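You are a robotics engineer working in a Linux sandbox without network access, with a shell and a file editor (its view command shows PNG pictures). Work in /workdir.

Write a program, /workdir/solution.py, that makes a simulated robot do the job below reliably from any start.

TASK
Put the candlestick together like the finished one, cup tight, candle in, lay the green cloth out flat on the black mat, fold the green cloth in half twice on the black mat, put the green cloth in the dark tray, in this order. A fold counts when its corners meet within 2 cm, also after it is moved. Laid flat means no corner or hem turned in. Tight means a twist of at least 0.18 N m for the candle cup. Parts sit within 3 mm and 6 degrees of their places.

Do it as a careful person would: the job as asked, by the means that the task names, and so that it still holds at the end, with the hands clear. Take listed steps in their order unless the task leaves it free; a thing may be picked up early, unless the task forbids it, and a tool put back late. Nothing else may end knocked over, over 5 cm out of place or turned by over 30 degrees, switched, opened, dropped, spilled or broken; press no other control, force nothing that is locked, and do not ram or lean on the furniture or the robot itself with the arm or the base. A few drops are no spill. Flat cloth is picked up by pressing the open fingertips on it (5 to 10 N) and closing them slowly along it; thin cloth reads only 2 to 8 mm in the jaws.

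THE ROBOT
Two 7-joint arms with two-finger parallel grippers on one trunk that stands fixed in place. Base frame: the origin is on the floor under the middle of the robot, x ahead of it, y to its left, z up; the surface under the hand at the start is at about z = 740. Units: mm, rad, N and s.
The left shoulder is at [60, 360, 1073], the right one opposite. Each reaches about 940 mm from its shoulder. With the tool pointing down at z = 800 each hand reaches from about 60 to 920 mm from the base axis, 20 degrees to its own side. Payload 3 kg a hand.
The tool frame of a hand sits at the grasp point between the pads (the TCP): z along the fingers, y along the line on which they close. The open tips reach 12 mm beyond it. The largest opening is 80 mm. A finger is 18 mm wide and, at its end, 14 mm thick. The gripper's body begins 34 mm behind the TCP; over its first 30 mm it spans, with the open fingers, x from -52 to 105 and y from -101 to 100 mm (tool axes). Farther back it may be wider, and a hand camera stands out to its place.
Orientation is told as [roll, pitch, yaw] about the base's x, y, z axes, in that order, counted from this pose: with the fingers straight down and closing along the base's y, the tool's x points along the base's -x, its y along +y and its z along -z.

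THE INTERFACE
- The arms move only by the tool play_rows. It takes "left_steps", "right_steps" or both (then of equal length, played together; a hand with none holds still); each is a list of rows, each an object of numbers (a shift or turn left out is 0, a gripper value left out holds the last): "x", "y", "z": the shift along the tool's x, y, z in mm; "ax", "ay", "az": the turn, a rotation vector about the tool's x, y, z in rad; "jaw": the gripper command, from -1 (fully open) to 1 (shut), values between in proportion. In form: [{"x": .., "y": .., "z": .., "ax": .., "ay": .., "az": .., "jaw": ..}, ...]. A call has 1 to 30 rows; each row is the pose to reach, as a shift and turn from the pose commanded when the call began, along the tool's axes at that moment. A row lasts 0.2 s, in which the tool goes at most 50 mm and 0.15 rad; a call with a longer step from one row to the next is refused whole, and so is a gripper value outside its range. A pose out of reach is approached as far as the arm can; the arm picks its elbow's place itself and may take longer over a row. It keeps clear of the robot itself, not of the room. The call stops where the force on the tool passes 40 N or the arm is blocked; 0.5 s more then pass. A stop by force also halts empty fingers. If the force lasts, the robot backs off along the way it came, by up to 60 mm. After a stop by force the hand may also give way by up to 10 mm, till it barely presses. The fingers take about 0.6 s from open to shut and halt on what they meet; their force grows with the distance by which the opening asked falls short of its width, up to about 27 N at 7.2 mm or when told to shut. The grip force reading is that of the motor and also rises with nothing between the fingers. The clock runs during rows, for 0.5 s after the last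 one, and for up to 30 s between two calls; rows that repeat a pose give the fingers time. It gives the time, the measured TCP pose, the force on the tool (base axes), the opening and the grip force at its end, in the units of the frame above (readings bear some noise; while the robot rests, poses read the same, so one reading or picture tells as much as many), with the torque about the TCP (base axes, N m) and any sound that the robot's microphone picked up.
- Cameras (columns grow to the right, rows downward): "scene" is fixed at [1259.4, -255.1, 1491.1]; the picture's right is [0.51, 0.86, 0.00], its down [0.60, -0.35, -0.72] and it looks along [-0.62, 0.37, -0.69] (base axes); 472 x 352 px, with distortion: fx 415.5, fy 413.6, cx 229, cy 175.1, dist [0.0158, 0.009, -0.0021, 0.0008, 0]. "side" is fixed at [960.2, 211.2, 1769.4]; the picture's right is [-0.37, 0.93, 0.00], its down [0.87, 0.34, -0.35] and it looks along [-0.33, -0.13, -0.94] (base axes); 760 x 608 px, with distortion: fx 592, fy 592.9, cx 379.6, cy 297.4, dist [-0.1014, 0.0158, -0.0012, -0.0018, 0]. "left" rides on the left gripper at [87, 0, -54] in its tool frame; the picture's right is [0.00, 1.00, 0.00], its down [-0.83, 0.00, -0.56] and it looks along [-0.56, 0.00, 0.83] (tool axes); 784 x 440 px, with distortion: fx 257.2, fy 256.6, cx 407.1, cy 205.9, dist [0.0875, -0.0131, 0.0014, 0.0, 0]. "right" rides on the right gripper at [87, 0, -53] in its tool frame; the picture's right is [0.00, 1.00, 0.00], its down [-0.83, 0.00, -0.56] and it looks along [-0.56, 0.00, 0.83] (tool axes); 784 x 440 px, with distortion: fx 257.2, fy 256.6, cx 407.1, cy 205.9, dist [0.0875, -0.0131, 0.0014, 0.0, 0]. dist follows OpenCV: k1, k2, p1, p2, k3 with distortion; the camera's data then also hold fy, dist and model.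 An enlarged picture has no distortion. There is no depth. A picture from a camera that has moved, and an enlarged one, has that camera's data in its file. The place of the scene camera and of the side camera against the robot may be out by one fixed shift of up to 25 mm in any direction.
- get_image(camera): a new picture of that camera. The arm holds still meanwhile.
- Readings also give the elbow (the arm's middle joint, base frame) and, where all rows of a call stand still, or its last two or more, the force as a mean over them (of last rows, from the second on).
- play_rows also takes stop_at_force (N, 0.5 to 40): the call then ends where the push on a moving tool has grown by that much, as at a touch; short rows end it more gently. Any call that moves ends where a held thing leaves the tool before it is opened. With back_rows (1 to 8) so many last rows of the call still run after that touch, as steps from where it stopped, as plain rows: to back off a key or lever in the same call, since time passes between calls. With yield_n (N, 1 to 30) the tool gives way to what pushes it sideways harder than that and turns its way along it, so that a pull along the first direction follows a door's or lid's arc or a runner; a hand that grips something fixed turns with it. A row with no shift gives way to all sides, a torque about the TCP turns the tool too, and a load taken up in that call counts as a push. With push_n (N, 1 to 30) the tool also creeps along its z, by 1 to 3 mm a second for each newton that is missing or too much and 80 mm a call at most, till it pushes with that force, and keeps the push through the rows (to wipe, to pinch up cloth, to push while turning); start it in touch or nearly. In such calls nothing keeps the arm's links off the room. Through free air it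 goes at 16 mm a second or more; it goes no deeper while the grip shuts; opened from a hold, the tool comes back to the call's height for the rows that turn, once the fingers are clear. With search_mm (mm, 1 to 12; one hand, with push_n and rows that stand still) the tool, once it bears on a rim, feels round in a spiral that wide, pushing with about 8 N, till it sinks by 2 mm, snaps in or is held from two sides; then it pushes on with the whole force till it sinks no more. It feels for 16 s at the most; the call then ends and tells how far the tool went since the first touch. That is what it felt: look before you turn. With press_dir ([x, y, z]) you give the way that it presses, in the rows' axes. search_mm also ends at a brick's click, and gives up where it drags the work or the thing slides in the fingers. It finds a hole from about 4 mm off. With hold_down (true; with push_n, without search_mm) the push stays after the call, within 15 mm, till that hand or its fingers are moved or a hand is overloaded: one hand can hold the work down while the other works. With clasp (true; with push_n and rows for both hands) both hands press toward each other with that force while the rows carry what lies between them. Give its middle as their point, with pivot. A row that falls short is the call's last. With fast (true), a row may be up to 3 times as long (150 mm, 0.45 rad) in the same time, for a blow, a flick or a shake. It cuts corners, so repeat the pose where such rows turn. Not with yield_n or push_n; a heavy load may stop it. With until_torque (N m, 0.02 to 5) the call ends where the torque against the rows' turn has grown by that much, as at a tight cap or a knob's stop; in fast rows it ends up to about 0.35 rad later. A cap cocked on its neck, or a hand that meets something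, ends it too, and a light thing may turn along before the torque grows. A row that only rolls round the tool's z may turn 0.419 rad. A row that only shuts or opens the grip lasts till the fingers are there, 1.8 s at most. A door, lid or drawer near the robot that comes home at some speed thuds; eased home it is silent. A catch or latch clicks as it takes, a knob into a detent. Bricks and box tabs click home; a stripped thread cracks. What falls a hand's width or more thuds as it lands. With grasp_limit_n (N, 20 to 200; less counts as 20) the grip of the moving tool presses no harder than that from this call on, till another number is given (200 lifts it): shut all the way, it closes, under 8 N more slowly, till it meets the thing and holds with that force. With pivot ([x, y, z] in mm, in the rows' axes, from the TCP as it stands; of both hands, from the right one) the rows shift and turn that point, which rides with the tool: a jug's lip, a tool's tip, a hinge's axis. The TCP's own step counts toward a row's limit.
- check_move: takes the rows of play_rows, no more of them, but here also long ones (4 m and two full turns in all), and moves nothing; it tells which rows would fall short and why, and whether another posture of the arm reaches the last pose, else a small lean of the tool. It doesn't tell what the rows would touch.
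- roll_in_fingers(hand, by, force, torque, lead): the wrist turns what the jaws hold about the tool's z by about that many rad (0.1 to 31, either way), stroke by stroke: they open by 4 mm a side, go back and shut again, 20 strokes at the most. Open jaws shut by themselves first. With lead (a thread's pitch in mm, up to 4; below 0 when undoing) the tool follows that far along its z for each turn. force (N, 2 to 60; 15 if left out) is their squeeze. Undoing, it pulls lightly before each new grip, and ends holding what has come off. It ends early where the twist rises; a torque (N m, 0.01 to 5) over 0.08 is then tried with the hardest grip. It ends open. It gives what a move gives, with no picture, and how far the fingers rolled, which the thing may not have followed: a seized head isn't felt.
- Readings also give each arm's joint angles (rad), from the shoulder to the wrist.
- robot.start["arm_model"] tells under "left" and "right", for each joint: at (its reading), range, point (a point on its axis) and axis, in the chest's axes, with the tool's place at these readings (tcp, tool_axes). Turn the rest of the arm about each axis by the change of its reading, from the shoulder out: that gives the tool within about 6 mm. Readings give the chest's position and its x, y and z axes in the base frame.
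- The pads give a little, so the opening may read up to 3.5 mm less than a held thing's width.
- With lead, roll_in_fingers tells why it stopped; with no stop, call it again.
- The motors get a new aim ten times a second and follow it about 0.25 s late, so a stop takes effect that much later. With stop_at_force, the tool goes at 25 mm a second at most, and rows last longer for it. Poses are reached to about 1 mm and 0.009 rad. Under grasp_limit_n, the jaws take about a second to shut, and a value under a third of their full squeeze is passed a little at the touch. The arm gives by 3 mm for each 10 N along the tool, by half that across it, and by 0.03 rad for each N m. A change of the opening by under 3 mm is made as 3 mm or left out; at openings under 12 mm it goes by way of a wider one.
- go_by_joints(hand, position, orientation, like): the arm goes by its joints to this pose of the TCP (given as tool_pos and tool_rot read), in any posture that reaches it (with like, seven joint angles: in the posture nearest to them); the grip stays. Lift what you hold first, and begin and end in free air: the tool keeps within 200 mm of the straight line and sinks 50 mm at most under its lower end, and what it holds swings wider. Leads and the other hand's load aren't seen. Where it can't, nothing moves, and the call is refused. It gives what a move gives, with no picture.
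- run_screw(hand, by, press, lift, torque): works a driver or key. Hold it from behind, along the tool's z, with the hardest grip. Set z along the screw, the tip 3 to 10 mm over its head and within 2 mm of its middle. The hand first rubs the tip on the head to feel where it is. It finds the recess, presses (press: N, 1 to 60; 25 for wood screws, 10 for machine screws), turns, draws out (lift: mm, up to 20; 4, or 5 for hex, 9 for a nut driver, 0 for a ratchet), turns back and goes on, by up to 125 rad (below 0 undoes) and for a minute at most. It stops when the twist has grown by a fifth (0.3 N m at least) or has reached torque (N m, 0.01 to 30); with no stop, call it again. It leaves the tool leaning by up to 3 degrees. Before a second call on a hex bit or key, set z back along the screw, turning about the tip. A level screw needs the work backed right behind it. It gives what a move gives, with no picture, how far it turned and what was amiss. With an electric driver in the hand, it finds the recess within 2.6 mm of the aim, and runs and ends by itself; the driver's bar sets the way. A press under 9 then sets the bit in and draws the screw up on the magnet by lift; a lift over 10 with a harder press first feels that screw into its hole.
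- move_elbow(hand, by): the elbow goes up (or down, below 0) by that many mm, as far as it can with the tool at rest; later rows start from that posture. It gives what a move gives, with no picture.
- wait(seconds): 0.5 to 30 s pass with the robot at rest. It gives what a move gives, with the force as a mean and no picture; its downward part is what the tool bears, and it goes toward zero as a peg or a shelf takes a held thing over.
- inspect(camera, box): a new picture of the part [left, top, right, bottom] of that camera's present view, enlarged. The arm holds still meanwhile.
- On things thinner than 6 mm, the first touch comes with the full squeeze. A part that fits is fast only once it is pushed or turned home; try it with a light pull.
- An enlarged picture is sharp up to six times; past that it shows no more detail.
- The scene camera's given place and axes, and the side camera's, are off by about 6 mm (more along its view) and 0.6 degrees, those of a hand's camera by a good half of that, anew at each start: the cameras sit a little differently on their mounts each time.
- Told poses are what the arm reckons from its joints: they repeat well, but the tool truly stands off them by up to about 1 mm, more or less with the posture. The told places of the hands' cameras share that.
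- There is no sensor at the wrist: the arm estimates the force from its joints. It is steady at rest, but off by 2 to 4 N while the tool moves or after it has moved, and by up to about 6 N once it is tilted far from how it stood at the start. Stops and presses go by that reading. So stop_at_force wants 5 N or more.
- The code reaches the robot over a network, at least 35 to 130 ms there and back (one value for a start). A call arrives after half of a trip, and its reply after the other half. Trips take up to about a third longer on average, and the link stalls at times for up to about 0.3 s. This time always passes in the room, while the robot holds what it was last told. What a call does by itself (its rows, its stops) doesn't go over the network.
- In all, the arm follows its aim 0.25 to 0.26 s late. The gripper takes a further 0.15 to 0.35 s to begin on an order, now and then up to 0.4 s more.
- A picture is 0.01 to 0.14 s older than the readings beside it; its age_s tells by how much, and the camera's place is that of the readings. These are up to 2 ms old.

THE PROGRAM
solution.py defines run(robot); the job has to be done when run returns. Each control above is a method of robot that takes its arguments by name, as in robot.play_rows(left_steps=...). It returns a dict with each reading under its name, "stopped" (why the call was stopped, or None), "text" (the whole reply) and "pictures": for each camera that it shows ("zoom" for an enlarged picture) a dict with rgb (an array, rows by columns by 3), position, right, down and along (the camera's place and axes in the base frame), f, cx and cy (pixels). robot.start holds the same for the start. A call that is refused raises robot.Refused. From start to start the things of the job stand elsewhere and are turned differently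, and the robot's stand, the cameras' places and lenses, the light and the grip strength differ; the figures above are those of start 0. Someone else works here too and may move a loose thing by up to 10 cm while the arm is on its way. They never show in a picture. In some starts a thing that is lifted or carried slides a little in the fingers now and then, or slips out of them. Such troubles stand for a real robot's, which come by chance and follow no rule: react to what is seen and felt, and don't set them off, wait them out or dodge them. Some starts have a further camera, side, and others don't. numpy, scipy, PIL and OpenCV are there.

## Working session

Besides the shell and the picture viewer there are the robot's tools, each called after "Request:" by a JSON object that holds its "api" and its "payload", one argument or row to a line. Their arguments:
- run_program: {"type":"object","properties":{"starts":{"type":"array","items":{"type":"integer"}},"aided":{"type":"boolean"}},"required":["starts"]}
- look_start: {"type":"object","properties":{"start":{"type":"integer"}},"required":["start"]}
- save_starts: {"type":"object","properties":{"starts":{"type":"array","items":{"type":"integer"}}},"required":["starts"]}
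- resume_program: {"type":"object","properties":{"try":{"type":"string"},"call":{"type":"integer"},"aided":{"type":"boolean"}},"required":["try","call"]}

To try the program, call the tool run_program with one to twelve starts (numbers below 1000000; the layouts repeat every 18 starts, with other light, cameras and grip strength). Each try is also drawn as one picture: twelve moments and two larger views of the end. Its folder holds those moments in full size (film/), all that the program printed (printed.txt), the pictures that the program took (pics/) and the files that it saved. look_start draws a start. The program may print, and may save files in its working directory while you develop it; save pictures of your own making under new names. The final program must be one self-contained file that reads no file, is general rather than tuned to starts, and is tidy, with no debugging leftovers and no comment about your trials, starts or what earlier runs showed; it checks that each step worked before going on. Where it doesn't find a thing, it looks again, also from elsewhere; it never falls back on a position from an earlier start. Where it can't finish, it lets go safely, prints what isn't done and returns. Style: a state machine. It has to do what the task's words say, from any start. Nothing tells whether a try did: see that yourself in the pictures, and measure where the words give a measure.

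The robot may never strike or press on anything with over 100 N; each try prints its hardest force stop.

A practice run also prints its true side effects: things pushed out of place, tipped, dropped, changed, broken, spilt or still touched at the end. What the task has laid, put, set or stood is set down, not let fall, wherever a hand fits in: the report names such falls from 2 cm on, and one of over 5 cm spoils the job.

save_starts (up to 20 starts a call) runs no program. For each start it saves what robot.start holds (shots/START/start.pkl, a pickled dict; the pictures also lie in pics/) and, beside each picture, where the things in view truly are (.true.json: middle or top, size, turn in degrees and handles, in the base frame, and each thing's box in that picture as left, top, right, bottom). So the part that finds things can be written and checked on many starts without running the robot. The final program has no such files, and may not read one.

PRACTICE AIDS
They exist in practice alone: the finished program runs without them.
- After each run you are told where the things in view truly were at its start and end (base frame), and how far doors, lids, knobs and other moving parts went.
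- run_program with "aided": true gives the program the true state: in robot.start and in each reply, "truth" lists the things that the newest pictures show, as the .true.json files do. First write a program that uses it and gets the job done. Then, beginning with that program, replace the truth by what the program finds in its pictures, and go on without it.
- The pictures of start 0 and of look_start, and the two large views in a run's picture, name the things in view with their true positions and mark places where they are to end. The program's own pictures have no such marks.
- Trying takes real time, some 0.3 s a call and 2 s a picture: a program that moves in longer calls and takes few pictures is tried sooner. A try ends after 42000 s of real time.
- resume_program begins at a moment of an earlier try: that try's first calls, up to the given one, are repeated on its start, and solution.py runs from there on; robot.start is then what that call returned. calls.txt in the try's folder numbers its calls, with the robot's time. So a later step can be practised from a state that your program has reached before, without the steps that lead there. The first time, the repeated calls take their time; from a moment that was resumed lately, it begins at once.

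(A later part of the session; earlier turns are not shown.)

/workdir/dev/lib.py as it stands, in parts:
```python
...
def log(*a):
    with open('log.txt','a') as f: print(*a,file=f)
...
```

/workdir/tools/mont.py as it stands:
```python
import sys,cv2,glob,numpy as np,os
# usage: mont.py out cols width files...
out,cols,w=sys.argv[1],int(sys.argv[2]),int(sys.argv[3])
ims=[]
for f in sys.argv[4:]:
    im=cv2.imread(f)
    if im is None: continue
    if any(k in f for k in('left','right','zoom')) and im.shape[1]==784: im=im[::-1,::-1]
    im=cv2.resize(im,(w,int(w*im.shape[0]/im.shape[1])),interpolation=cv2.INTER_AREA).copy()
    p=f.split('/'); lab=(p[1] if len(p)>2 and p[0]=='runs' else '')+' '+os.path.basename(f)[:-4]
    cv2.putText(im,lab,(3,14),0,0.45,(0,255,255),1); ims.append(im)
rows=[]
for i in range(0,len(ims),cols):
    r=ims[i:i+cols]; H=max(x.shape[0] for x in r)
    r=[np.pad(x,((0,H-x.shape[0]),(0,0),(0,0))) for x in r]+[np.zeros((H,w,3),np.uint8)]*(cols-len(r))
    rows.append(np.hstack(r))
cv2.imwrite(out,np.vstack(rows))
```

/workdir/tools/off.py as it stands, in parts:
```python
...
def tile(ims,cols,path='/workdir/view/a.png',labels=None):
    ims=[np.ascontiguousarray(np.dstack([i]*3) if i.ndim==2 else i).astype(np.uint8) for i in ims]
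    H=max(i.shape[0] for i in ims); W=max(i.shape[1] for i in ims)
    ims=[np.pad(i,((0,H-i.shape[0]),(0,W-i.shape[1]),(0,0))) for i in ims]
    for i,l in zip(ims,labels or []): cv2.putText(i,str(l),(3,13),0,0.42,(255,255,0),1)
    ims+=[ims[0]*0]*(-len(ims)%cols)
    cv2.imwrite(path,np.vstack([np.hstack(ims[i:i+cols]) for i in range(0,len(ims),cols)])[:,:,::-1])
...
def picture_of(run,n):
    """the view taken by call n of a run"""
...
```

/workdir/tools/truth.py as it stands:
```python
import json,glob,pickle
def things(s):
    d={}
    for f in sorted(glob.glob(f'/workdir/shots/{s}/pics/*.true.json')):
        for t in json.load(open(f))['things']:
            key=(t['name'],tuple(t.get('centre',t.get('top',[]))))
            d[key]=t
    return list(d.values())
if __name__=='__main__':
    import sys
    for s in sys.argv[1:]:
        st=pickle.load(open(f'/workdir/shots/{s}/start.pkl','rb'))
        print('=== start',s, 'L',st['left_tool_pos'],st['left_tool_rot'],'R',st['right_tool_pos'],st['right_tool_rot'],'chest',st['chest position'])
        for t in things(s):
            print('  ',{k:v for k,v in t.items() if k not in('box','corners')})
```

```bash
cd /workdir; sed -n 216,275p runs/021_start15/log.txt | cut -c1-330; grep -n "^  #13[0-9] " runs/021_start14/log.txt | cut -c1-300
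```

```text
  #156 play_rows {'stop_at_force': 9.0} t=217.1 rt=610 |r n7 [741.5, -301.2, 767.9] [-0.003, -0.002, 2.199] F[0.3, 0.5, 0.5] T[-0.07, 0.0, 0.23] w49.4 g0.0
  #157 play_rows {} t=217.9 rt=611 |r n1 [742.8, -301.0, 768.1] [-0.003, -0.002, 2.199] F[-0.2, 0.3, 0.1] T[-0.05, -0.11, 0.21] w49.4 g0.0
  #158 play_rows {} t=218.7 rt=613 |r n1 [741.6, -302.0, 767.9] [-0.003, -0.002, 2.199] F[0.4, 0.6, 0.7] T[-0.04, 0.05, 0.16] w49.4 g0.2
  #159 play_rows {} t=219.5 rt=615 |r n1 [741.6, -302.0, 767.9] [-0.003, -0.002, 2.199] F[0.3, 0.5, 0.7] T[-0.03, 0.05, 0.16] w49.4 g0.0
  #160 play_rows {'grasp_limit_n': 200.0} t=221.3 rt=619 |r n1 [741.8, -301.3, 768.0] [-0.003, -0.002, 2.199] F[0.4, 0.0, 1.0] T[-0.06, 0.09, 0.16] w30.7 g26.9
  #161 play_rows {} t=222.1 rt=621 |r n1 [742.2, -301.3, 779.6] [-0.003, -0.003, 2.199] F[-1.8, 0.9, -0.8] T[-0.26, -0.21, 0.01] w31.2 g0.1
< pick t=222.1 (array([ 742. , -301.5,  768. ]), 2.2, array([0., 0.]), 49.0, 'room', 15.0, 'right', 0.0, 'w', 30.7)   
  #162 play_rows {} t=225.7 rt=631 |r n15 [611.1, -391.8, 954.7] [-0.002, -0.002, -2.997] F[-1.0, 0.6, -1.5] T[-0.07, -0.11, 0.11] w29.8 g27.0
> lower 
  #163 play_rows {} t=226.8 rt=634 |r n2 [611.4, -391.6, 954.6] [0.0, -0.002, -2.988] F[-1.0, 0.6, -1.4] T[-0.12, -0.05, 0.12] w29.8 g26.9
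  #164 inspect {'camera': 'right', 'box': [221, 50, 590, 257]} t=226.8 rt=636
SIGHT 164 foot 4 z955 yaw3.29 fit 0.65 at 611.88 -392.37 moved 0.26 -0.26 lean 0.00 0.00 truth [611.0, -392.0, 810.0] 0 -79.0
  #165 play_rows {} t=227.9 rt=639 |r n2 [611.6, -391.8, 919.1] [0.0, -0.002, -2.988] F[-1.3, 1.7, 0.7] T[-0.08, -0.24, 0.24] w29.8 g26.9
  #166 play_rows {} t=228.8 rt=644 |r n1 [611.8, -392.1, 919.2] [-0.004, -0.002, -2.988] F[-1.1, 3.4, 0.2] T[-0.03, -0.25, 0.24] w29.8 g26.7
  #167 inspect {'camera': 'right', 'box': [204, 68, 602, 291]} t=228.8 rt=646
SIGHT 167 foot 4 z919 yaw3.29 fit 0.65 at 611.72 -392.54 moved -0.17 -0.17 lean 0.00 0.00 truth [611.0, -392.0, 810.0] 0 -79.0
  #168 play_rows {'stop_at_force': 7.0} t=230.2 rt=657 |r n6 [612.1, -392.0, 913.1] [0.0, 0.0, -2.988] F[-0.1, 0.5, -0.6] T[-0.08, -0.19, 0.33] w28.8 g26.8 >> stopped in row 4 (right hand): the force on the tool changed by as much as was asked; the commanded pose now lies on the row's line, as far along as the tool got
  #169 play_rows {'push_n': 7.0} t=231.3 rt=665 |r n2 [612.1, -392.0, 913.0] [0.0, 0.0, -2.988] F[-0.5, 1.0, 7.4] T[-0.09, -0.13, 0.32] w28.8 g27.2
  #170 play_rows {'stop_at_force': 7.0} t=232.5 rt=676 |r n5 [612.3, -392.2, 911.0] [0.0, -0.002, -2.988] F[-0.5, 0.5, 0.2] T[-0.14, -0.19, 0.33] w28.8 g27.2 >> stopped in row 3 (right hand): the force on the tool changed by as much as was asked; the commanded pose now lies on the row's line, as far along as the tool got
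  #171 play_rows {'push_n': 7.0} t=233.6 rt=688 |r n2 [612.2, -392.2, 911.0] [0.0, 0.0, -2.988] F[0.8, 0.8, 4.1] T[-0.11, -0.14, 0.33] w28.8 g27.3
  #172 play_rows {'stop_at_force': 7.0} t=234.6 rt=700 |r n4 [612.2, -392.2, 911.0] [0.0, 0.0, -2.988] F[-0.1, 0.5, -0.5] T[-0.09, -0.17, 0.34] w28.8 g27.4 >> stopped in row 2 (right hand): the force on the tool changed by as much as was asked; the commanded pose now lies on the row's line, as far along as the tool got
  #173 play_rows {'push_n': 7.0, 'search_mm': 5.0} t=251.8 rt=847 |r n2 [613.0, -395.3, 911.7] [0.001, 0.0, -2.988] F[-3.2, 1.6, 5.5] T[0.12, 0.05, 0.0] w28.8 g27.0 >> the right tool went since the first touch: [0.8, -3.1, 0.9]
  #174 play_rows {'stop_at_force': 7.0} t=252.9 rt=857 |r n4 [612.9, -395.4, 911.7] [0.0, -0.002, -2.988] F[-2.1, 1.0, 0.7] T[0.12, 0.09, 0.08] w28.8 g26.7 >> stopped in row 2 (right hand): the force on the tool changed by as much as was asked; the commanded pose now lies on the row's line, as far along as the tool got
  #175 play_rows {'push_n': 7.0, 'search_mm': 5.0} t=270.0 rt=977 |r n2 [613.4, -389.4, 912.2] [0.005, -0.005, -2.995] F[-4.9, -2.9, 7.9] T[-0.36, -0.05, 0.07] w28.8 g27.0 >> the right tool went since the first touch: [0.2, 5.9, 0.3]
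SETBACK set_on_cup the cup did not go in 
STATE find_parts t 270.0 rt 977
  #176 play_rows {} t=271.7 rt=988 |r n5 [613.9, -388.5, 1055.9] [-0.003, -0.005, -2.993] F[-0.8, 1.0, -11.2] T[-0.2, -0.23, 0.07] w28.8 g27.2
> set_down 
  #177 play_rows {} t=275.4 rt=1010 |r n16 [764.6, -261.8, 905.2] [0.002, 0.012, -2.993] F[-2.4, 0.6, -4.6] T[-0.02, -0.15, 0.15] w28.8 g27.1 >> stops so far: 1, the hardest at 40 N / stopped in row 14 (right hand): the force on the tool passed its limit at 40 N (the readings are from after the stop); the commanded pose is now t
SETBACK find_parts the right hand was stopped 
STATE find_parts t 275.4 rt 1010
  #178 play_rows {} t=277.0 rt=1019 |r n5 [764.9, -262.0, 1057.9] [0.002, 0.01, -2.993] F[-0.1, 1.0, -11.7] T[-0.15, 0.04, 0.1] w28.8 g27.0 >> stops so far: 1, the hardest at 40 N
> set_down 
  #179 play_rows {} t=279.6 rt=1033 |r n10 [760.5, -265.6, 906.3] [0.003, 0.029, -2.993] F[-1.4, -0.5, -5.2] T[-0.15, -0.09, 0.15] w28.8 g26.8 >> stops so far: 2, the hardest at 54 N / stopped in row 9 (right hand): the force on the tool passed its limit at 54 N (the readings are from after the stop); the commanded pose is now t
SETBACK find_parts the right hand was stopped 
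STATE find_parts t 279.6 rt 1033
  #180 play_rows {} t=281.2 rt=1042 |r n5 [759.1, -264.4, 1057.5] [0.001, 0.026, -2.993] F[-0.8, 1.2, -11.8] T[-0.13, -0.1, 0.14] w28.8 g27.0 >> stops so far: 2, the hardest at 54 N
> set_down 
  #181 play_rows {} t=283.8 rt=1056 |r n10 [754.8, -264.7, 905.2] [0.0, 0.028, -2.993] F[-0.1, 1.7, -9.4] T[-0.13, -0.06, 0.23] w29.5 g26.6 >> stops so far: 3, the hardest at 54 N / stopped in row 8 (right hand): the force on the tool passed its limit at 40 N (the readings are from after the stop); the commanded pose is now the 
SETBACK find_parts the right hand was stopped 
STATE find_parts t 283.8 rt 1056
  #182 play_rows {} t=285.6 rt=1066 |r n5 [754.5, -264.8, 1059.6] [0.002, 0.028, -2.993] F[-1.4, 0.5, -11.2] T[-0.09, -0.21, 0.11] w29.5 g27.1 >> stops so far: 3, the hardest at 54 N
> set_down 
  #183 play_rows {} t=288.3 rt=1083 |r n10 [759.4, -265.5, 889.3] [0.011, 0.047, -2.994] F[-1.3, -0.3, -7.7] T[-0.06, -0.09, 0.1] w27.4 g26.3 >> stops so far: 4, the hardest at 54 N / stopped in row 9 (right hand): the force on the tool passed its limit at 40 N (the readings are from after the stop); the commanded pose is now th
SETBACK find_parts the cup slipped out of the fingers 
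STATE find_parts t 288.3 rt 1083
  #184 play_rows {} t=289.5 rt=1087 |r n1 [759.3, -265.8, 890.4] [0.011, 0.047, -2.994] F[-0.8, -0.6, -0.6] T[0.03, -0.17, 0.16] w43.4 g0.0 >> stops so far: 4, the hardest at 54 N
  #185 play_rows {} t=291.2 rt=1090 |r n5 [760.2, -266.5, 1060.5] [0.009, 0.047, -2.994] F[-0.3, 0.3, -1.3] T[-0.1, -0.07, 0.08] w43.4 g0.0 >> stops so far: 4, the hardest at 54 N
> find 
  #186 play_rows {} t=293.4 rt=1094 |r n8 [760.1, -266.2, 1060.8] [-0.016, -0.04, 0.44] F[-0.5, 0.7, 0.1] T[-0.09, -0.12, 0.07] w79.9 g0.0 >> stops so far: 4, the hardest at 54 N
  #187 play_rows {} t=294.6 rt=1096 |r n3 [759.9, -266.3, 1060.4] [-0.007, -0.047, 0.096] F[-0.5, 0.7, -0.3] T[-0.22, -0.11, 0.18] w79.9 g0.0 >> stops so far: 4, the hardest at 54 N
  #188 play_rows {} t=295.8 rt=1097 |r n3 [759.9, -265.9, 1060.7] [0.012, -0.042, -0.262] F[-1.0, 0.4, -1.0] T[-0.17, -0.2, 0.12] w79.9 g0.1 >> stops so far: 4, the hardest at 54 N
  #189 play_rows {} t=297.1 rt=1099 |r n3 [759.3, -266.1, 1060.1] [0.023, -0.042, -0.621] F[-0.3, 1.0, 0.4] T[-0.05, -0.1, 0.08] w79.9 g0.0 >> stops so far: 4, the hardest at 54 N
  #190 play_rows {} t=298.7 rt=1102 |r n5 [749.9, -61.0, 1060.3] [-0.004, -0.003, -1.204] F[-0.8, 0.6, -0.1] T[-0.11, -0.07, 0.1] w79.9 g0.1 >> stops so far: 4, the hardest at 54 N
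  #191 get_image {'camera': 'right'} t=298.7 rt=1103
  #192 play_rows {} t=301.4 rt=1107 |r n6 [630.4, -40.8, 1060.0] [0.0, -0.005, 0.002] F[-0.2, 0.4, -0.7] T[-0.14, -0.09, 0.05] w79.9 g0.1 >> stops so far: 4, the hardest at 54 N
  #193 get_image {'camera': 'right'} t=301.4 rt=1109
  #194 play_rows {} t=303.4 rt=1112 |r n6 [630.9, -271.0, 1059.0] [0.005, 0.0, 0.005] F[-1.1, 1.6, -0.5] T[-0.23, -0.15, 0.09] w79.9 g0.1 >> stops so far: 4, the hardest at 54 N
  #195 get_image {'camera': 'right'} t=303.4 rt=1114
  #196 play_rows {} t=306.1 rt=1118 |r n9 [671.9, -561.2, 1059.0] [0.003, 0.0, 1.405] F[-1.0, 1.1, 0.2] T[-0.08, -0.14, 0.12] w79.9 g0.0 >> stops so far: 4, the hardest at 54 N
181:  #130 play_rows {'grasp_limit_n': 200.0} t=176.7 rt=482 |r n1 [627.1, -261.6, 757.0] [-0.005, 0.0, 2.622] F[0.3, 0.3, 0.8] T[0.04, 0.09, 0.03] w50.9 g41.1
182:  #131 play_rows {} t=177.4 rt=486 |r n1 [626.9, -261.1, 768.7] [-0.004, 0.0, 2.622] F[0.2, -1.0, -1.7] T[0.21, -0.01, -0.17] w50.9 g40.8
185:  #132 play_rows {} t=179.4 rt=493 |r n11 [623.6, -282.1, 956.3] [0.002, -0.002, 2.623] F[-0.3, 0.3, -0.5] T[0.06, 0.12, -0.02] w0.0 g22.9 >> heard: thud / stopped in row 7 (right hand): the held thing left the tool; the commanded pose is now the measured one
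188:  #133 play_rows {} t=180.6 rt=497 |r n1 [623.7, -282.6, 956.2] [0.002, -0.002, 2.623] F[0.5, -0.8, -0.8] T[0.19, 0.17, 0.05] w16.0 g0.0
189:  #134 play_rows {} t=181.8 rt=500 |r n3 [623.9, -282.6, 1060.3] [0.002, -0.002, 2.623] F[0.8, 0.2, -0.9] T[0.07, 0.21, -0.01] w16.0 g0.1
191:  #135 play_rows {} t=183.9 rt=504 |r n8 [623.6, -282.1, 1060.7] [0.0, 0.002, -0.085] F[0.3, -0.2, -0.5] T[0.13, 0.03, -0.05] w80.0 g0.1
192:  #136 play_rows {} t=185.1 rt=507 |r n3 [623.6, -282.2, 1060.7] [0.0, 0.002, -0.419] F[0.6, 0.6, -0.2] T[0.08, 0.15, -0.01] w80.0 g0.3
193:  #137 play_rows {} t=186.9 rt=511 |r n6 [749.7, -61.0, 1061.2] [-0.002, -0.005, -1.202] F[0.6, -0.4, -0.6] T[-0.06, 0.31, 0.02] w80.0 g0.0
194:  #138 get_image {'camera': 'right'} t=186.9 rt=513
195:  #139 play_rows {} t=189.0 rt=516 |r n6 [629.4, -41.0, 1060.2] [0.003, -0.002, 0.005] F[0.6, 0.5, -1.2] T[0.14, 0.26, -0.08] w80.0 g0.0
```

```bash
cd /workdir; cat > /tmp/a.py <<'EOF'
exec(open('/workdir/tools/off.py').read())
L=open('/workdir/runs/021_start14/log.txt').read().split('\n')
ns=[int(l.split()[0][1:]) for l in L if re.match(r'  #\d+ get_image',l)]
ns=[n for n in ns if n>134][:5]
tile([cv2.resize(picture_of('021_start14',n).rgb[::-1,::-1],None,fx=.8,fy=.8) for n in ns[2:]]+[cv2.resize(cv2.imread(sorted(glob.glob('/workdir/runs/021_start15/film/*.png'))[2])[:,:,::-1],(627,352))],2)
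EOF
python /tmp/a.py
```

```text
(no output)
```

View /workdir/view/a.png

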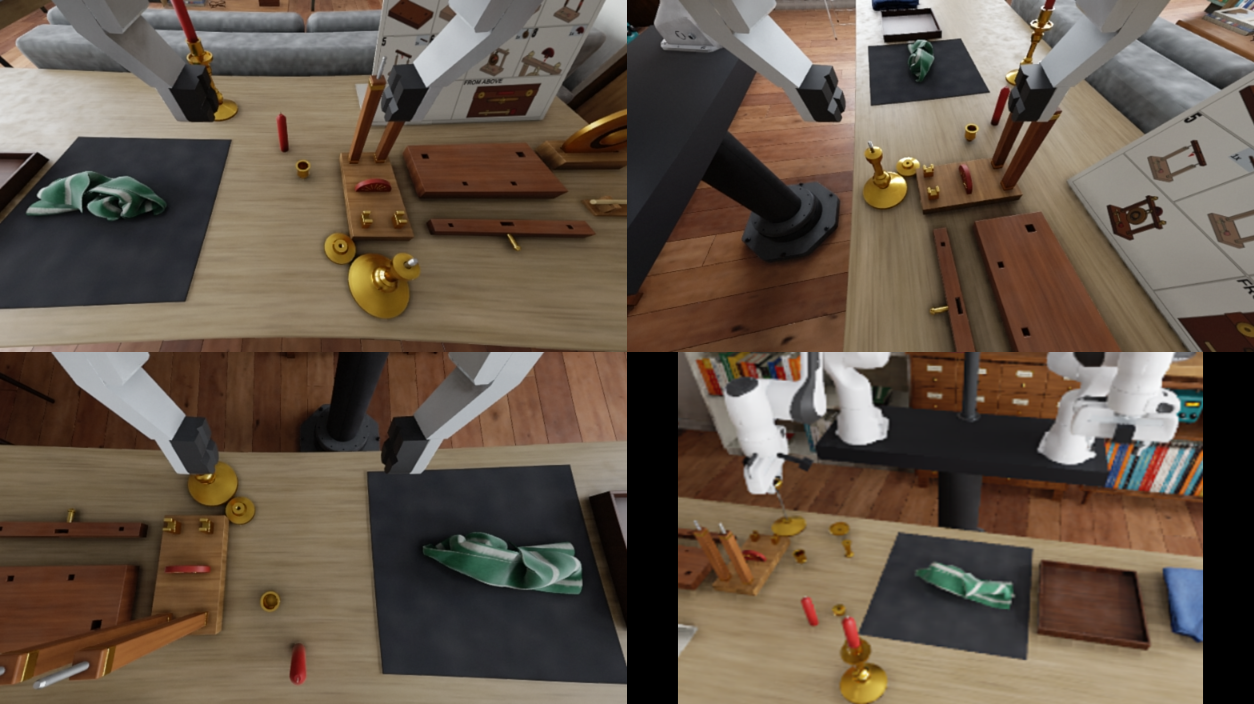

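```bash
cd /workdir; cat tools/pics.py; cat tools/meas.py; cat dev/r1.py; timeout 300 python tools/pics.py 021 "m['label']=='fold_second'" 310 5
```

```text
# pics.py run "python condition on m (and k)" width cols [half size]: montage of top pictures centred on the cloth
import sys,cv2; sys.path.insert(0,'/workdir/tools')
from meas import *
exec(open('/workdir/tools/off.py').read())
run,cond,w,cols=sys.argv[1],sys.argv[2],int(sys.argv[3]),int(sys.argv[4]); half=float(sys.argv[5]) if len(sys.argv)>5 else 190
def picture_of(d):
    L=open(d+'/log.txt').read().split('\n'); E=cam_errors(os.path.basename(d))
    fs=[f for f in sorted(glob.glob(d+'/pics/*.png'),key=lambda f:int(os.path.basename(f).split('_')[0])) if not os.path.basename(f).startswith('000')]
    calls=[l for l in L if re.match(r'  #\d+ (get_image|inspect)',l)]
    by={int(l.split()[0][1:]):(f,'left' if "'left'" in l else 'right') for l,f in zip(calls,fs)}
    shots={int(l.split()[1]):int(l.split()[2]) for l in L if l.startswith('RECT')}
    return lambda shot:(lambda f,h:loadview(f,h).correct(E[h]))(*by[shots[shot]])
if __name__=='__main__':
    ims=[]
    for k,ev in load(run).items():
        ms=[m for m in ev if not isinstance(m,str)]; pic=None
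        for i,m in enumerate(ms):
            nxt=ms[i+1] if i+1<len(ms) else {'label':'','folds':-1}; l=m['label']
            if eval(cond):
                pic=pic or picture_of(m['dir']); v=pic(m['shot']); c=np.mean(m['pts'],0); g=Grid(c-half,c+half,2*half/w)
                im=np.ascontiguousarray(v.sample(at(g.xy,746.)))[:w,:w].copy()
                for j,p in enumerate(m['corners'] or []):
                    q=v.on_plane(v.project(np.array([p])),746.)[0]; u=((q[:2]-g.low)/g.cell)[::-1].astype(int); cv2.circle(im,tuple(map(int,u)),2,[(255,0,255),(255,0,0),(0,255,255),(255,255,0)][j],-1)
                im=show(im); cv2.putText(im,f"{k}/{m['shot']} {brief(m)}",(2,12),0,0.42,(255,255,0),1); ims.append(im)
    tile(ims,cols)
import sys,glob,json,itertools,numpy as np
np.set_printoptions(suppress=True,precision=0,linewidth=200)
def load(run):
    out={}
    for d in sorted(glob.glob(f'/workdir/runs/{run}_start*'),key=lambda d:int(d.split('start')[-1])):
        ev=[]
        for l in open(d+'/log.txt'):
            if l.startswith('MEAS'): m=json.loads(l[5:]); m['dir']=d; ev.append(m)
            elif l.startswith('SETBACK'): ev.append(l.strip())
        out[int(d.split('start')[-1])]=ev
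    return out
def D(c,n=3): return max(np.linalg.norm((a-b)[:n]) for a,b in itertools.combinations(c,2))
def pairs(c):
    o=np.argsort(c[:,1]); return c[o[0]]-c[o[1]],c[o[2]]-c[o[3]]
def brief(m):
    if isinstance(m,str): return '!'+m.split()[1][:6]+':'+m.split()[4][:5]
    c=np.array(m['corners'] or np.zeros((4,3))); l=m['label'][:2] if not m['label'].startswith('fold') else 'F'+str(m['folds'])
    if m['folds']==0:
        s=np.linalg.norm(c-np.roll(c,-1,0),axis=1).min()
        return f"{l}{(m['open'] or 0)*100:.0f}"+(f"(m{m['misfit']:.0f} s{s:.0f})" if (m['open'] or 0)>0.9 else '')
    if m['folds']==1: a,b=pairs(c); return f"[{l} m{m['misfit']:.0f} {np.linalg.norm(a):.0f},{np.linalg.norm(b):.0f}]"
    return f"<{l} m{m['misfit']:.0f} D{D(c,2):.0f}/{D(c):.0f}>"
if __name__=='__main__':
    for k,ev in load(sys.argv[1]).items():
        ev=[e for e in ev if not isinstance(e,str) or e.split()[1] in('spread','smooth','fold_first','fold_second','stow','unfold','put_cloth_down') or 'judge' in e]
        if ev: print(k,' '.join(map(brief,ev)).replace(' un','\n     un'))
def run(robot):
    spec,spy,b,w=restore(robot); a=b.arms
    s=w.look('left',b.mat.centre+[-60,0],360.); report(spy,'strip'); r=Rectangle.around(s.outline); print(r)
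    b.park('left','right')
    def ask(centre,angle,span,leans):
        p=pair(b,centre,b.mat_z+12,angle,span,leans); d=way(angle)
        if min(reach_left(h,q) for h,q in p.items())<0: return 'r'
        up={h:q.moved(UP*170+at(d*sg*90,0)) for (h,q),sg in zip(p.items(),(1,-1))}
        return 'Y' if a.can_follow({h:[up[h],p[h].moved(UP*100),p[h]] for h in HANDS}) else '.'
    L=[(0,0),(.1,.1),(.2,.2),(.3,.3),(.4,.4),(.5,.5),(0.2,0),(0,.2),(.4,0),(0,.4),(.5,.2),(.2,.5)]
    print(L)
    res={}
    for ang in (180,150,120,90,60,30,0):
        res[ang]=''.join(ask(r.centre+[abs(math.sin(math.radians(ang)))*40,0],math.radians(ang),118.,l) for l in L); print(ang,res[ang])
    ok=[(max(l)+0.1*sum(l),ang,l) for ang in (180,0) for l,c in zip(L,res[ang]) if c=='Y']
    if not ok: return
    _,ang,leans=min(ok); print('use',ang,leans)
    try:
        angle=math.radians(ang)+r.yaw; d=way(angle); span=118.
        far='right' if ang else 'left'; near='left' if ang else 'right'
        p={h:b.resting(q,50.,b.mat_z) for h,q in pair(b,r.centre,b.mat_z+12,angle,span,leans).items()}
        up={h:drawn_in(h,q.moved(UP*170+at(d*sg*90,0))) for (h,q),sg in zip(p.items(),(1,-1))}
        print(a.follow({h:[up[h],p[h].moved(UP*100),p[h].moved(UP*16)] for h in HANDS},width=50.),a.fell_short)
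        for h in (far,near):
            a.move(h,p[h].moved(UP*6),step=10.)
            sh=[0]*4+[.25,.5,1]
            a.play({h:[a.aim[h]]*7},{h:[(1-x)*50 for x in sh]},push_n=8.,grasp_limit_n=200.); a.jaws(0.,h)
            a.move(h,p[h].moved(UP*12),step=6.)
            peek(spy,b,'pinch '+h,at(r.centre,760),330.,('scene','side'))
        mid=lambda: (a.aim['left'].point+a.aim['right'].point)/2
        go=lambda stops,step: print(a.follow({h:[pair(b,np.array(c),b.mat_z+z,an,span+2,leans)[h] for c,z,an in stops] for h in HANDS},step=step),a.fell_short,end=' ')
        go([(r.centre,185,angle)],25.); peek(spy,b,'hang',mid()-UP*70)
        y=b.mat.centre[1]; out=w.before_table
        go([((out,y),185,math.pi/2)],25.); peek(spy,b,'out',mid()-UP*70)
        go([((out,y),75,math.pi/2),((out+90,y),55,math.pi/2),((705,y),30,math.pi/2),((735,y),24,math.pi/2)],20.); peek(spy,b,'laid',mid()-[70,0,0],cams=('scene','side'))
        a.jaws(32.,*HANDS); peek(spy,b,'open',mid()-[70,0,0])
        a.follow({h:[a.aim[h].moved(UP*60),a.aim[h].moved(UP*200+[0,sg*120,0])] for h,sg in zip(HANDS,(1,-1))},step=25.)
        peek(spy,b,'off',(665,y,750),cams=('scene','side'))
        s=w.look('left',np.array([665.,y]),300.)
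    except Exception: print(_tb.format_exc()[-400:])
```

View /workdir/view/a.png

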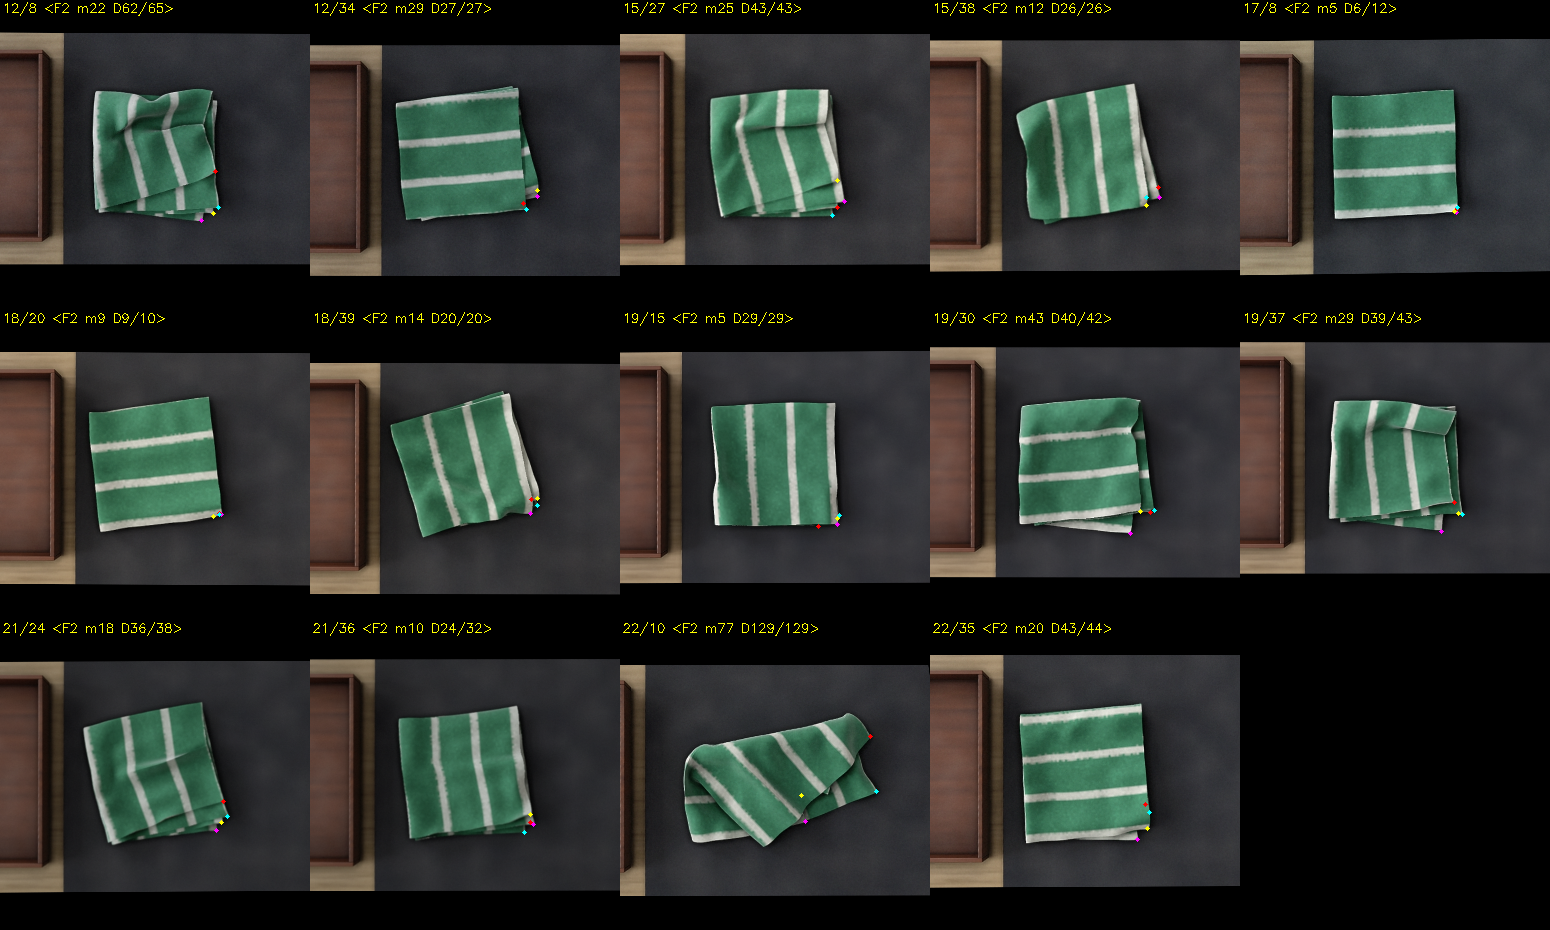

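```bash
cd /workdir; cat runs/017_start0/printed.txt | head -20; cat dev/res.py; grep -n "check_move" runs/017_start0/log.txt | cut -c1-420 | sed -n '1p;5p;14p;18p;50p;62p;66p;75p'; ls runs/019_start0 runs/020_start0
```

```text
strip D2 298 D3 298 [[621,-66,2],[616,-64,1],[615,232,10],[620,231,6]]
Rectangle(centre=array([687.4,  84.2]), size=array([151., 303.]), yaw=0.0)
[(0, 0), (0.1, 0.1), (0.2, 0.2), (0.3, 0.3), (0.4, 0.4), (0.5, 0.5), (0.2, 0), (0, 0.2), (0.4, 0), (0, 0.4), (0.5, 0.2), (0.2, 0.5)]
180 rrrrrrrrrrrr
150 rrrrrrrrrrrr
120 YYYrrrYYYrYr
90 YYYYYYYYYYYY
60 YYYYYYYYYYYY
30 .....r...Yr.
0 ....rr..r.r.
def restore(robot):
    t=min(STATES,key=lambda t:abs(t-robot.start['clock'])); spec,c,E=STATES[t]; c=np.array(c); log('STATE',spec,robot.start['clock'])
    spy=Spy(robot); r=spy.wait(seconds=0.5); pics={h:spy.get_image(camera=h)['pictures'][h] for h in HANDS}; spy.start=dict(r,pictures=pics)
    b=Bench(spy); watch_cloth(spy); w=ClothWork(b); b.mat=Rectangle(c,np.array([360.,360]),0.); b.arms.camera_error={h:np.array(e) for h,e in E.items()}
    b.tray=Rectangle(c+[-5,310],np.array([225.,225]),0); o=b.tray.outside(b.grid.xy); b.note_heights(np.where((o<0)&(o>-8),25.0,0.0)); b.top=b.grid.xy[...,0]>545
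    return spec,spy,b,w
def corners(spy): return np.array(spy.truth['green cloth']['own_corners'])
def report(spy,label):
    c=corners(spy); D=lambda n:max(norm((a-b)[:n]) for a,b in itertools.combinations(c,2))
    print(label,f'D2 {D(2):.0f} D3 {D(3):.0f}',str((c-[0,0,742]).astype(int).tolist()).replace(' ',''))
_n=[0]
def snap(b,hand,point,size,name=''):
    v=b.arms.zoom(hand,np.array(point,float)+size/2*box_corners((-1,1),(-1,1),(-1,1))); _n[0]+=1
    im=np.ascontiguousarray(v.rgb[:,:,::-1]); 
    if v.axes[2,1]>0: im=np.ascontiguousarray(im[::-1,::-1])
    cv2.putText(im,name,(4,22),0,0.8,(0,255,255),2); cv2.imwrite(f'snap_{_n[0]:02d}.png',im)
def side_pose(cam,target,hand='right'):
    """tool pose with the camera at cam, looking about level at target (camera on the side away from the target, fingers leaning toward it)"""
    d=np.array(target,float)-cam; a=angle_of(d); pitch=math.atan2(-d[2],norm(d[:2])); lean=max(0.,math.pi/2-pitch-0.594-0.25)
    lo=heading(hand,cam)+YAW_RANGE[hand][0]; p=Pose(np.zeros(3),lo+(a-lo)%(2*math.pi),lean*way(a)); return p.to(np.array(cam,float)-p.place([87.,0,-54]))
def peek(spy,b,label,point,size=260.,cams=('scene',)):
    for cam in cams:
        if cam not in spy.r.start.get('pictures',{}) and cam not in _cams: 
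            try: _cams[cam]=spy.get_image(camera=cam)['pictures'][cam]
            except spy.Refused: continue
        lens=View(_cams.get(cam) or spy.r.start['pictures'][cam],cam); px=lens.project(np.array(point,float)+size/2*box_corners((-1,1),(-1,1),(-.7,.7)))
        lo,hi=px.min(0),px.max(0); sz=lens.size*np.clip(np.max((hi-lo)/lens.size),1/6,.95); c=np.clip((lo+hi-sz)/2,0,lens.size-sz)
        im=np.ascontiguousarray(spy.inspect(camera=cam,box=[int(v) for v in np.r_[c,c+sz]])['pictures']['zoom']['rgb'][:,:,::-1])
        _n[0]+=1; cv2.putText(im,label,(4,22),0,0.8,(0,255,255),2); cv2.imwrite(f'snap_{_n[0]:02d}.png',im)
    report(spy,label+f" w{b.arms.width('left'):.1f},{b.arms.width('right'):.1f}")
_cams={}
def pair(b,centre,z,angle,span,leans):
    """hands span apart; angle = direction from the right hand to the left; cameras outward, leaning apart"""
    d=way(angle)
    return {'left':Pose(at(centre+d*span/2,z),angle-math.pi,-leans[0]*d),'right':Pose(at(centre-d*span/2,z),angle,leans[1]*d)}
def squeeze(b,h,pose,opening,press,lift=12.,**opt):
    a=b.arms; a.move(h,pose.moved(UP*6),step=10.); sh=[0]*4+[.25,.5,1]
    a.play({h:[a.aim[h]]*7},{h:[(1-x)*opening for x in sh]},push_n=press,grasp_limit_n=200.,**opt); a.jaws(0.,h); a.move(h,pose.moved(UP*lift),step=6.)
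def peeking(spy,b,w,names=('carry','close_on')):
    for n in names:
        def g(*a,f=getattr(w,n),n=n,**k):
            r=f(*a,**k); peek(spy,b,n,b.arms.aim['left'].point-[0,40,20],260.); return r
        setattr(w,n,g)
11:  #7 check_move {} t=218.2 rt=1082 >> every row is in reach
15:  #11 check_move {} t=218.2 rt=1088 >> every row is in reach
24:  #20 check_move {} t=218.2 rt=1097 >> every row is in reach
28:  #24 check_move {} t=218.2 rt=1102 >> every row is in reach
runs/019_start0:
calls.txt
film
film.png
log.txt
pics
printed.txt
snap_01.png
snap_02.png
snap_03.png
snap_04.png
snap_05.png
snap_06.png
snap_07.png
snap_08.png
snap_09.png
snap_10.png
solution.py
top_01.png
top_02.png

runs/020_start0:
calls.txt
film
film.png
log.txt
pics
printed.txt
snap_01.png
snap_02.png
snap_03.png
snap_04.png
snap_05.png
snap_06.png
snap_07.png
snap_08.png
snap_09.png
snap_10.png
solution.py
top_01.png
top_02.png
top_03.png
```

```bash
cd /workdir; grep "check_move" runs/017_start0/log.txt | grep -v "every row" | cut -c20-520; python tools/mont.py view/a.png 5 310 runs/019_start0/snap_*.png runs/020_start0/snap_*.png
```

```text
 t=218.2 rt=1116 >> left hand would fall short: row 2 (row 2: the arm would meet the other arm; short by 49.0 mm and 0.0 rad; another posture of the arm reaches the last pose) / right hand would fall short: row 2 (row 2: the arm would meet the other arm; short by 49.0 mm and 0.0 rad; another posture of the arm reaches the last pose)
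 t=218.2 rt=1119 >> left hand would fall short: row 1, 2 (row 1: the arm is stretched; short by 15.0 mm and 0.017 rad; another posture of the arm reaches the last pose) / right hand would fall short: row 2 (row 2: the arm would meet the other arm; short by 20.0 mm and 0.0 rad; another posture of the arm reaches the last pose)
 t=218.2 rt=1121 >> left hand would fall short: row 2, 3 (row 2: the arm is stretched; short by 32.0 mm and 0.035 rad; another posture of the arm reaches the last pose)
 t=218.2 rt=1122 >> left hand would fall short: row 2, 3 (row 2: the arm is stretched; short by 50.0 mm and 0.07 rad; another posture of the arm reaches the last pose)
 t=218.2 rt=1123 >> left hand would fall short: row 2, 3 (row 2: the arm is stretched; short by 65.0 mm and 0.105 rad; another posture of the arm reaches the last pose)
 t=218.2 rt=1127 >> left hand would fall short: row 1, 2 (row 1: the arm is stretched; short by 33.0 mm and 0.052 rad; another posture of the arm reaches the last pose) / right hand would fall short: row 2 (row 2: the arm would meet the other arm; short by 20.0 mm and 0.0 rad; another posture of the arm reaches the last pose)
 t=218.2 rt=1130 >> left hand would fall short: row 3 (row 3: the arm would meet the other arm; short by 20.0 mm and 0.0 rad; another posture of the arm reaches the last pose) / right hand would fall short: row 3 (row 3: the arm would meet the other arm; short by 20.0 mm and 0.0 rad; another posture of the arm reaches the last pose)
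 t=218.2 rt=1132 >> left hand would fall short: row 1, 2, 3 (row 1: the arm is stretched; short by 68.0 mm and 0.105 rad; another posture of the arm reaches the last pose)
 t=218.2 rt=1134 >> left hand would fall short: row 2, 3 (row 2: the arm is stretched; short by 32.0 mm and 0.035 rad; another posture of the arm reaches the last pose)
 t=218.2 rt=1138 >> left hand would fall short: row 2 (row 2: the arm would meet the other arm; short by 23.0 mm and 0.0 rad; another posture of the arm reaches the last pose) / right hand would fall short: row 2 (row 2: the arm would meet the other arm; short by 13.0 mm and 0.052 rad; another posture of the arm reaches the last pose)
 t=218.2 rt=1141 >> left hand would fall short: row 2, 3 (row 2: the arm is stretched; short by 46.0 mm and 0.0 rad; another posture of the arm reaches the last pose) / right hand would fall short: row 2, 3 (row 2: the arm would meet the other arm; short by 14.0 mm and 0.052 rad; another posture of the arm reaches the last pose)
 t=218.2 rt=1144 >> left hand would fall short: row 2, 3 (row 2: the arm is stretched; short by 67.0 mm and 0.035 rad; another posture of the arm reaches the last pose) / right hand would fall short: row 3 (row 3: the arm would meet the other arm; short by 67.0 mm and 0.0 rad; another posture of the arm reaches the last pose)
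 t=218.2 rt=1146 >> left hand would fall short: row 2, 3 (row 2: the arm is stretched; short by 87.0 mm and 0.052 rad; another posture of the arm reaches the last pose)
 t=218.2 rt=1149 >> left hand would fall short: row 2, 3 (row 2: the arm is stretched; short by 67.0 mm and 0.035 rad; another posture of the arm reaches the last pose) / right hand would fall short: row 2, 3 (row 2: the arm would meet the other arm; short by 11.0 mm and 0.052 rad; another posture of the arm reaches the last pose)
 t=218.2 rt=1152 >> left hand would fall short: row 2, 3 (row 2: the arm is stretched; short by 23.0 mm and 0.0 rad; another posture of the arm reaches the last pose) / right hand would fall short: row 2, 3 (row 2: the arm would meet the other arm; short by 11.0 mm and 0.052 rad; another posture of the arm reaches the last pose)
 t=218.2 rt=1156 >> left hand would fall short: row 2, 3 (row 2: the arm is stretched; short by 23.0 mm and 0.0 rad; another posture of the arm reaches the last pose) / right hand would fall short: row 3 (row 3: the arm would meet the other arm; short by 20.0 mm and 0.0 rad; another posture of the arm reaches the last pose)
 t=218.2 rt=1157 >> left hand would fall short: row 2, 3 (row 2: the arm is stretched; short by 67.0 mm and 0.035 rad; another posture of the arm reaches the last pose)
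```

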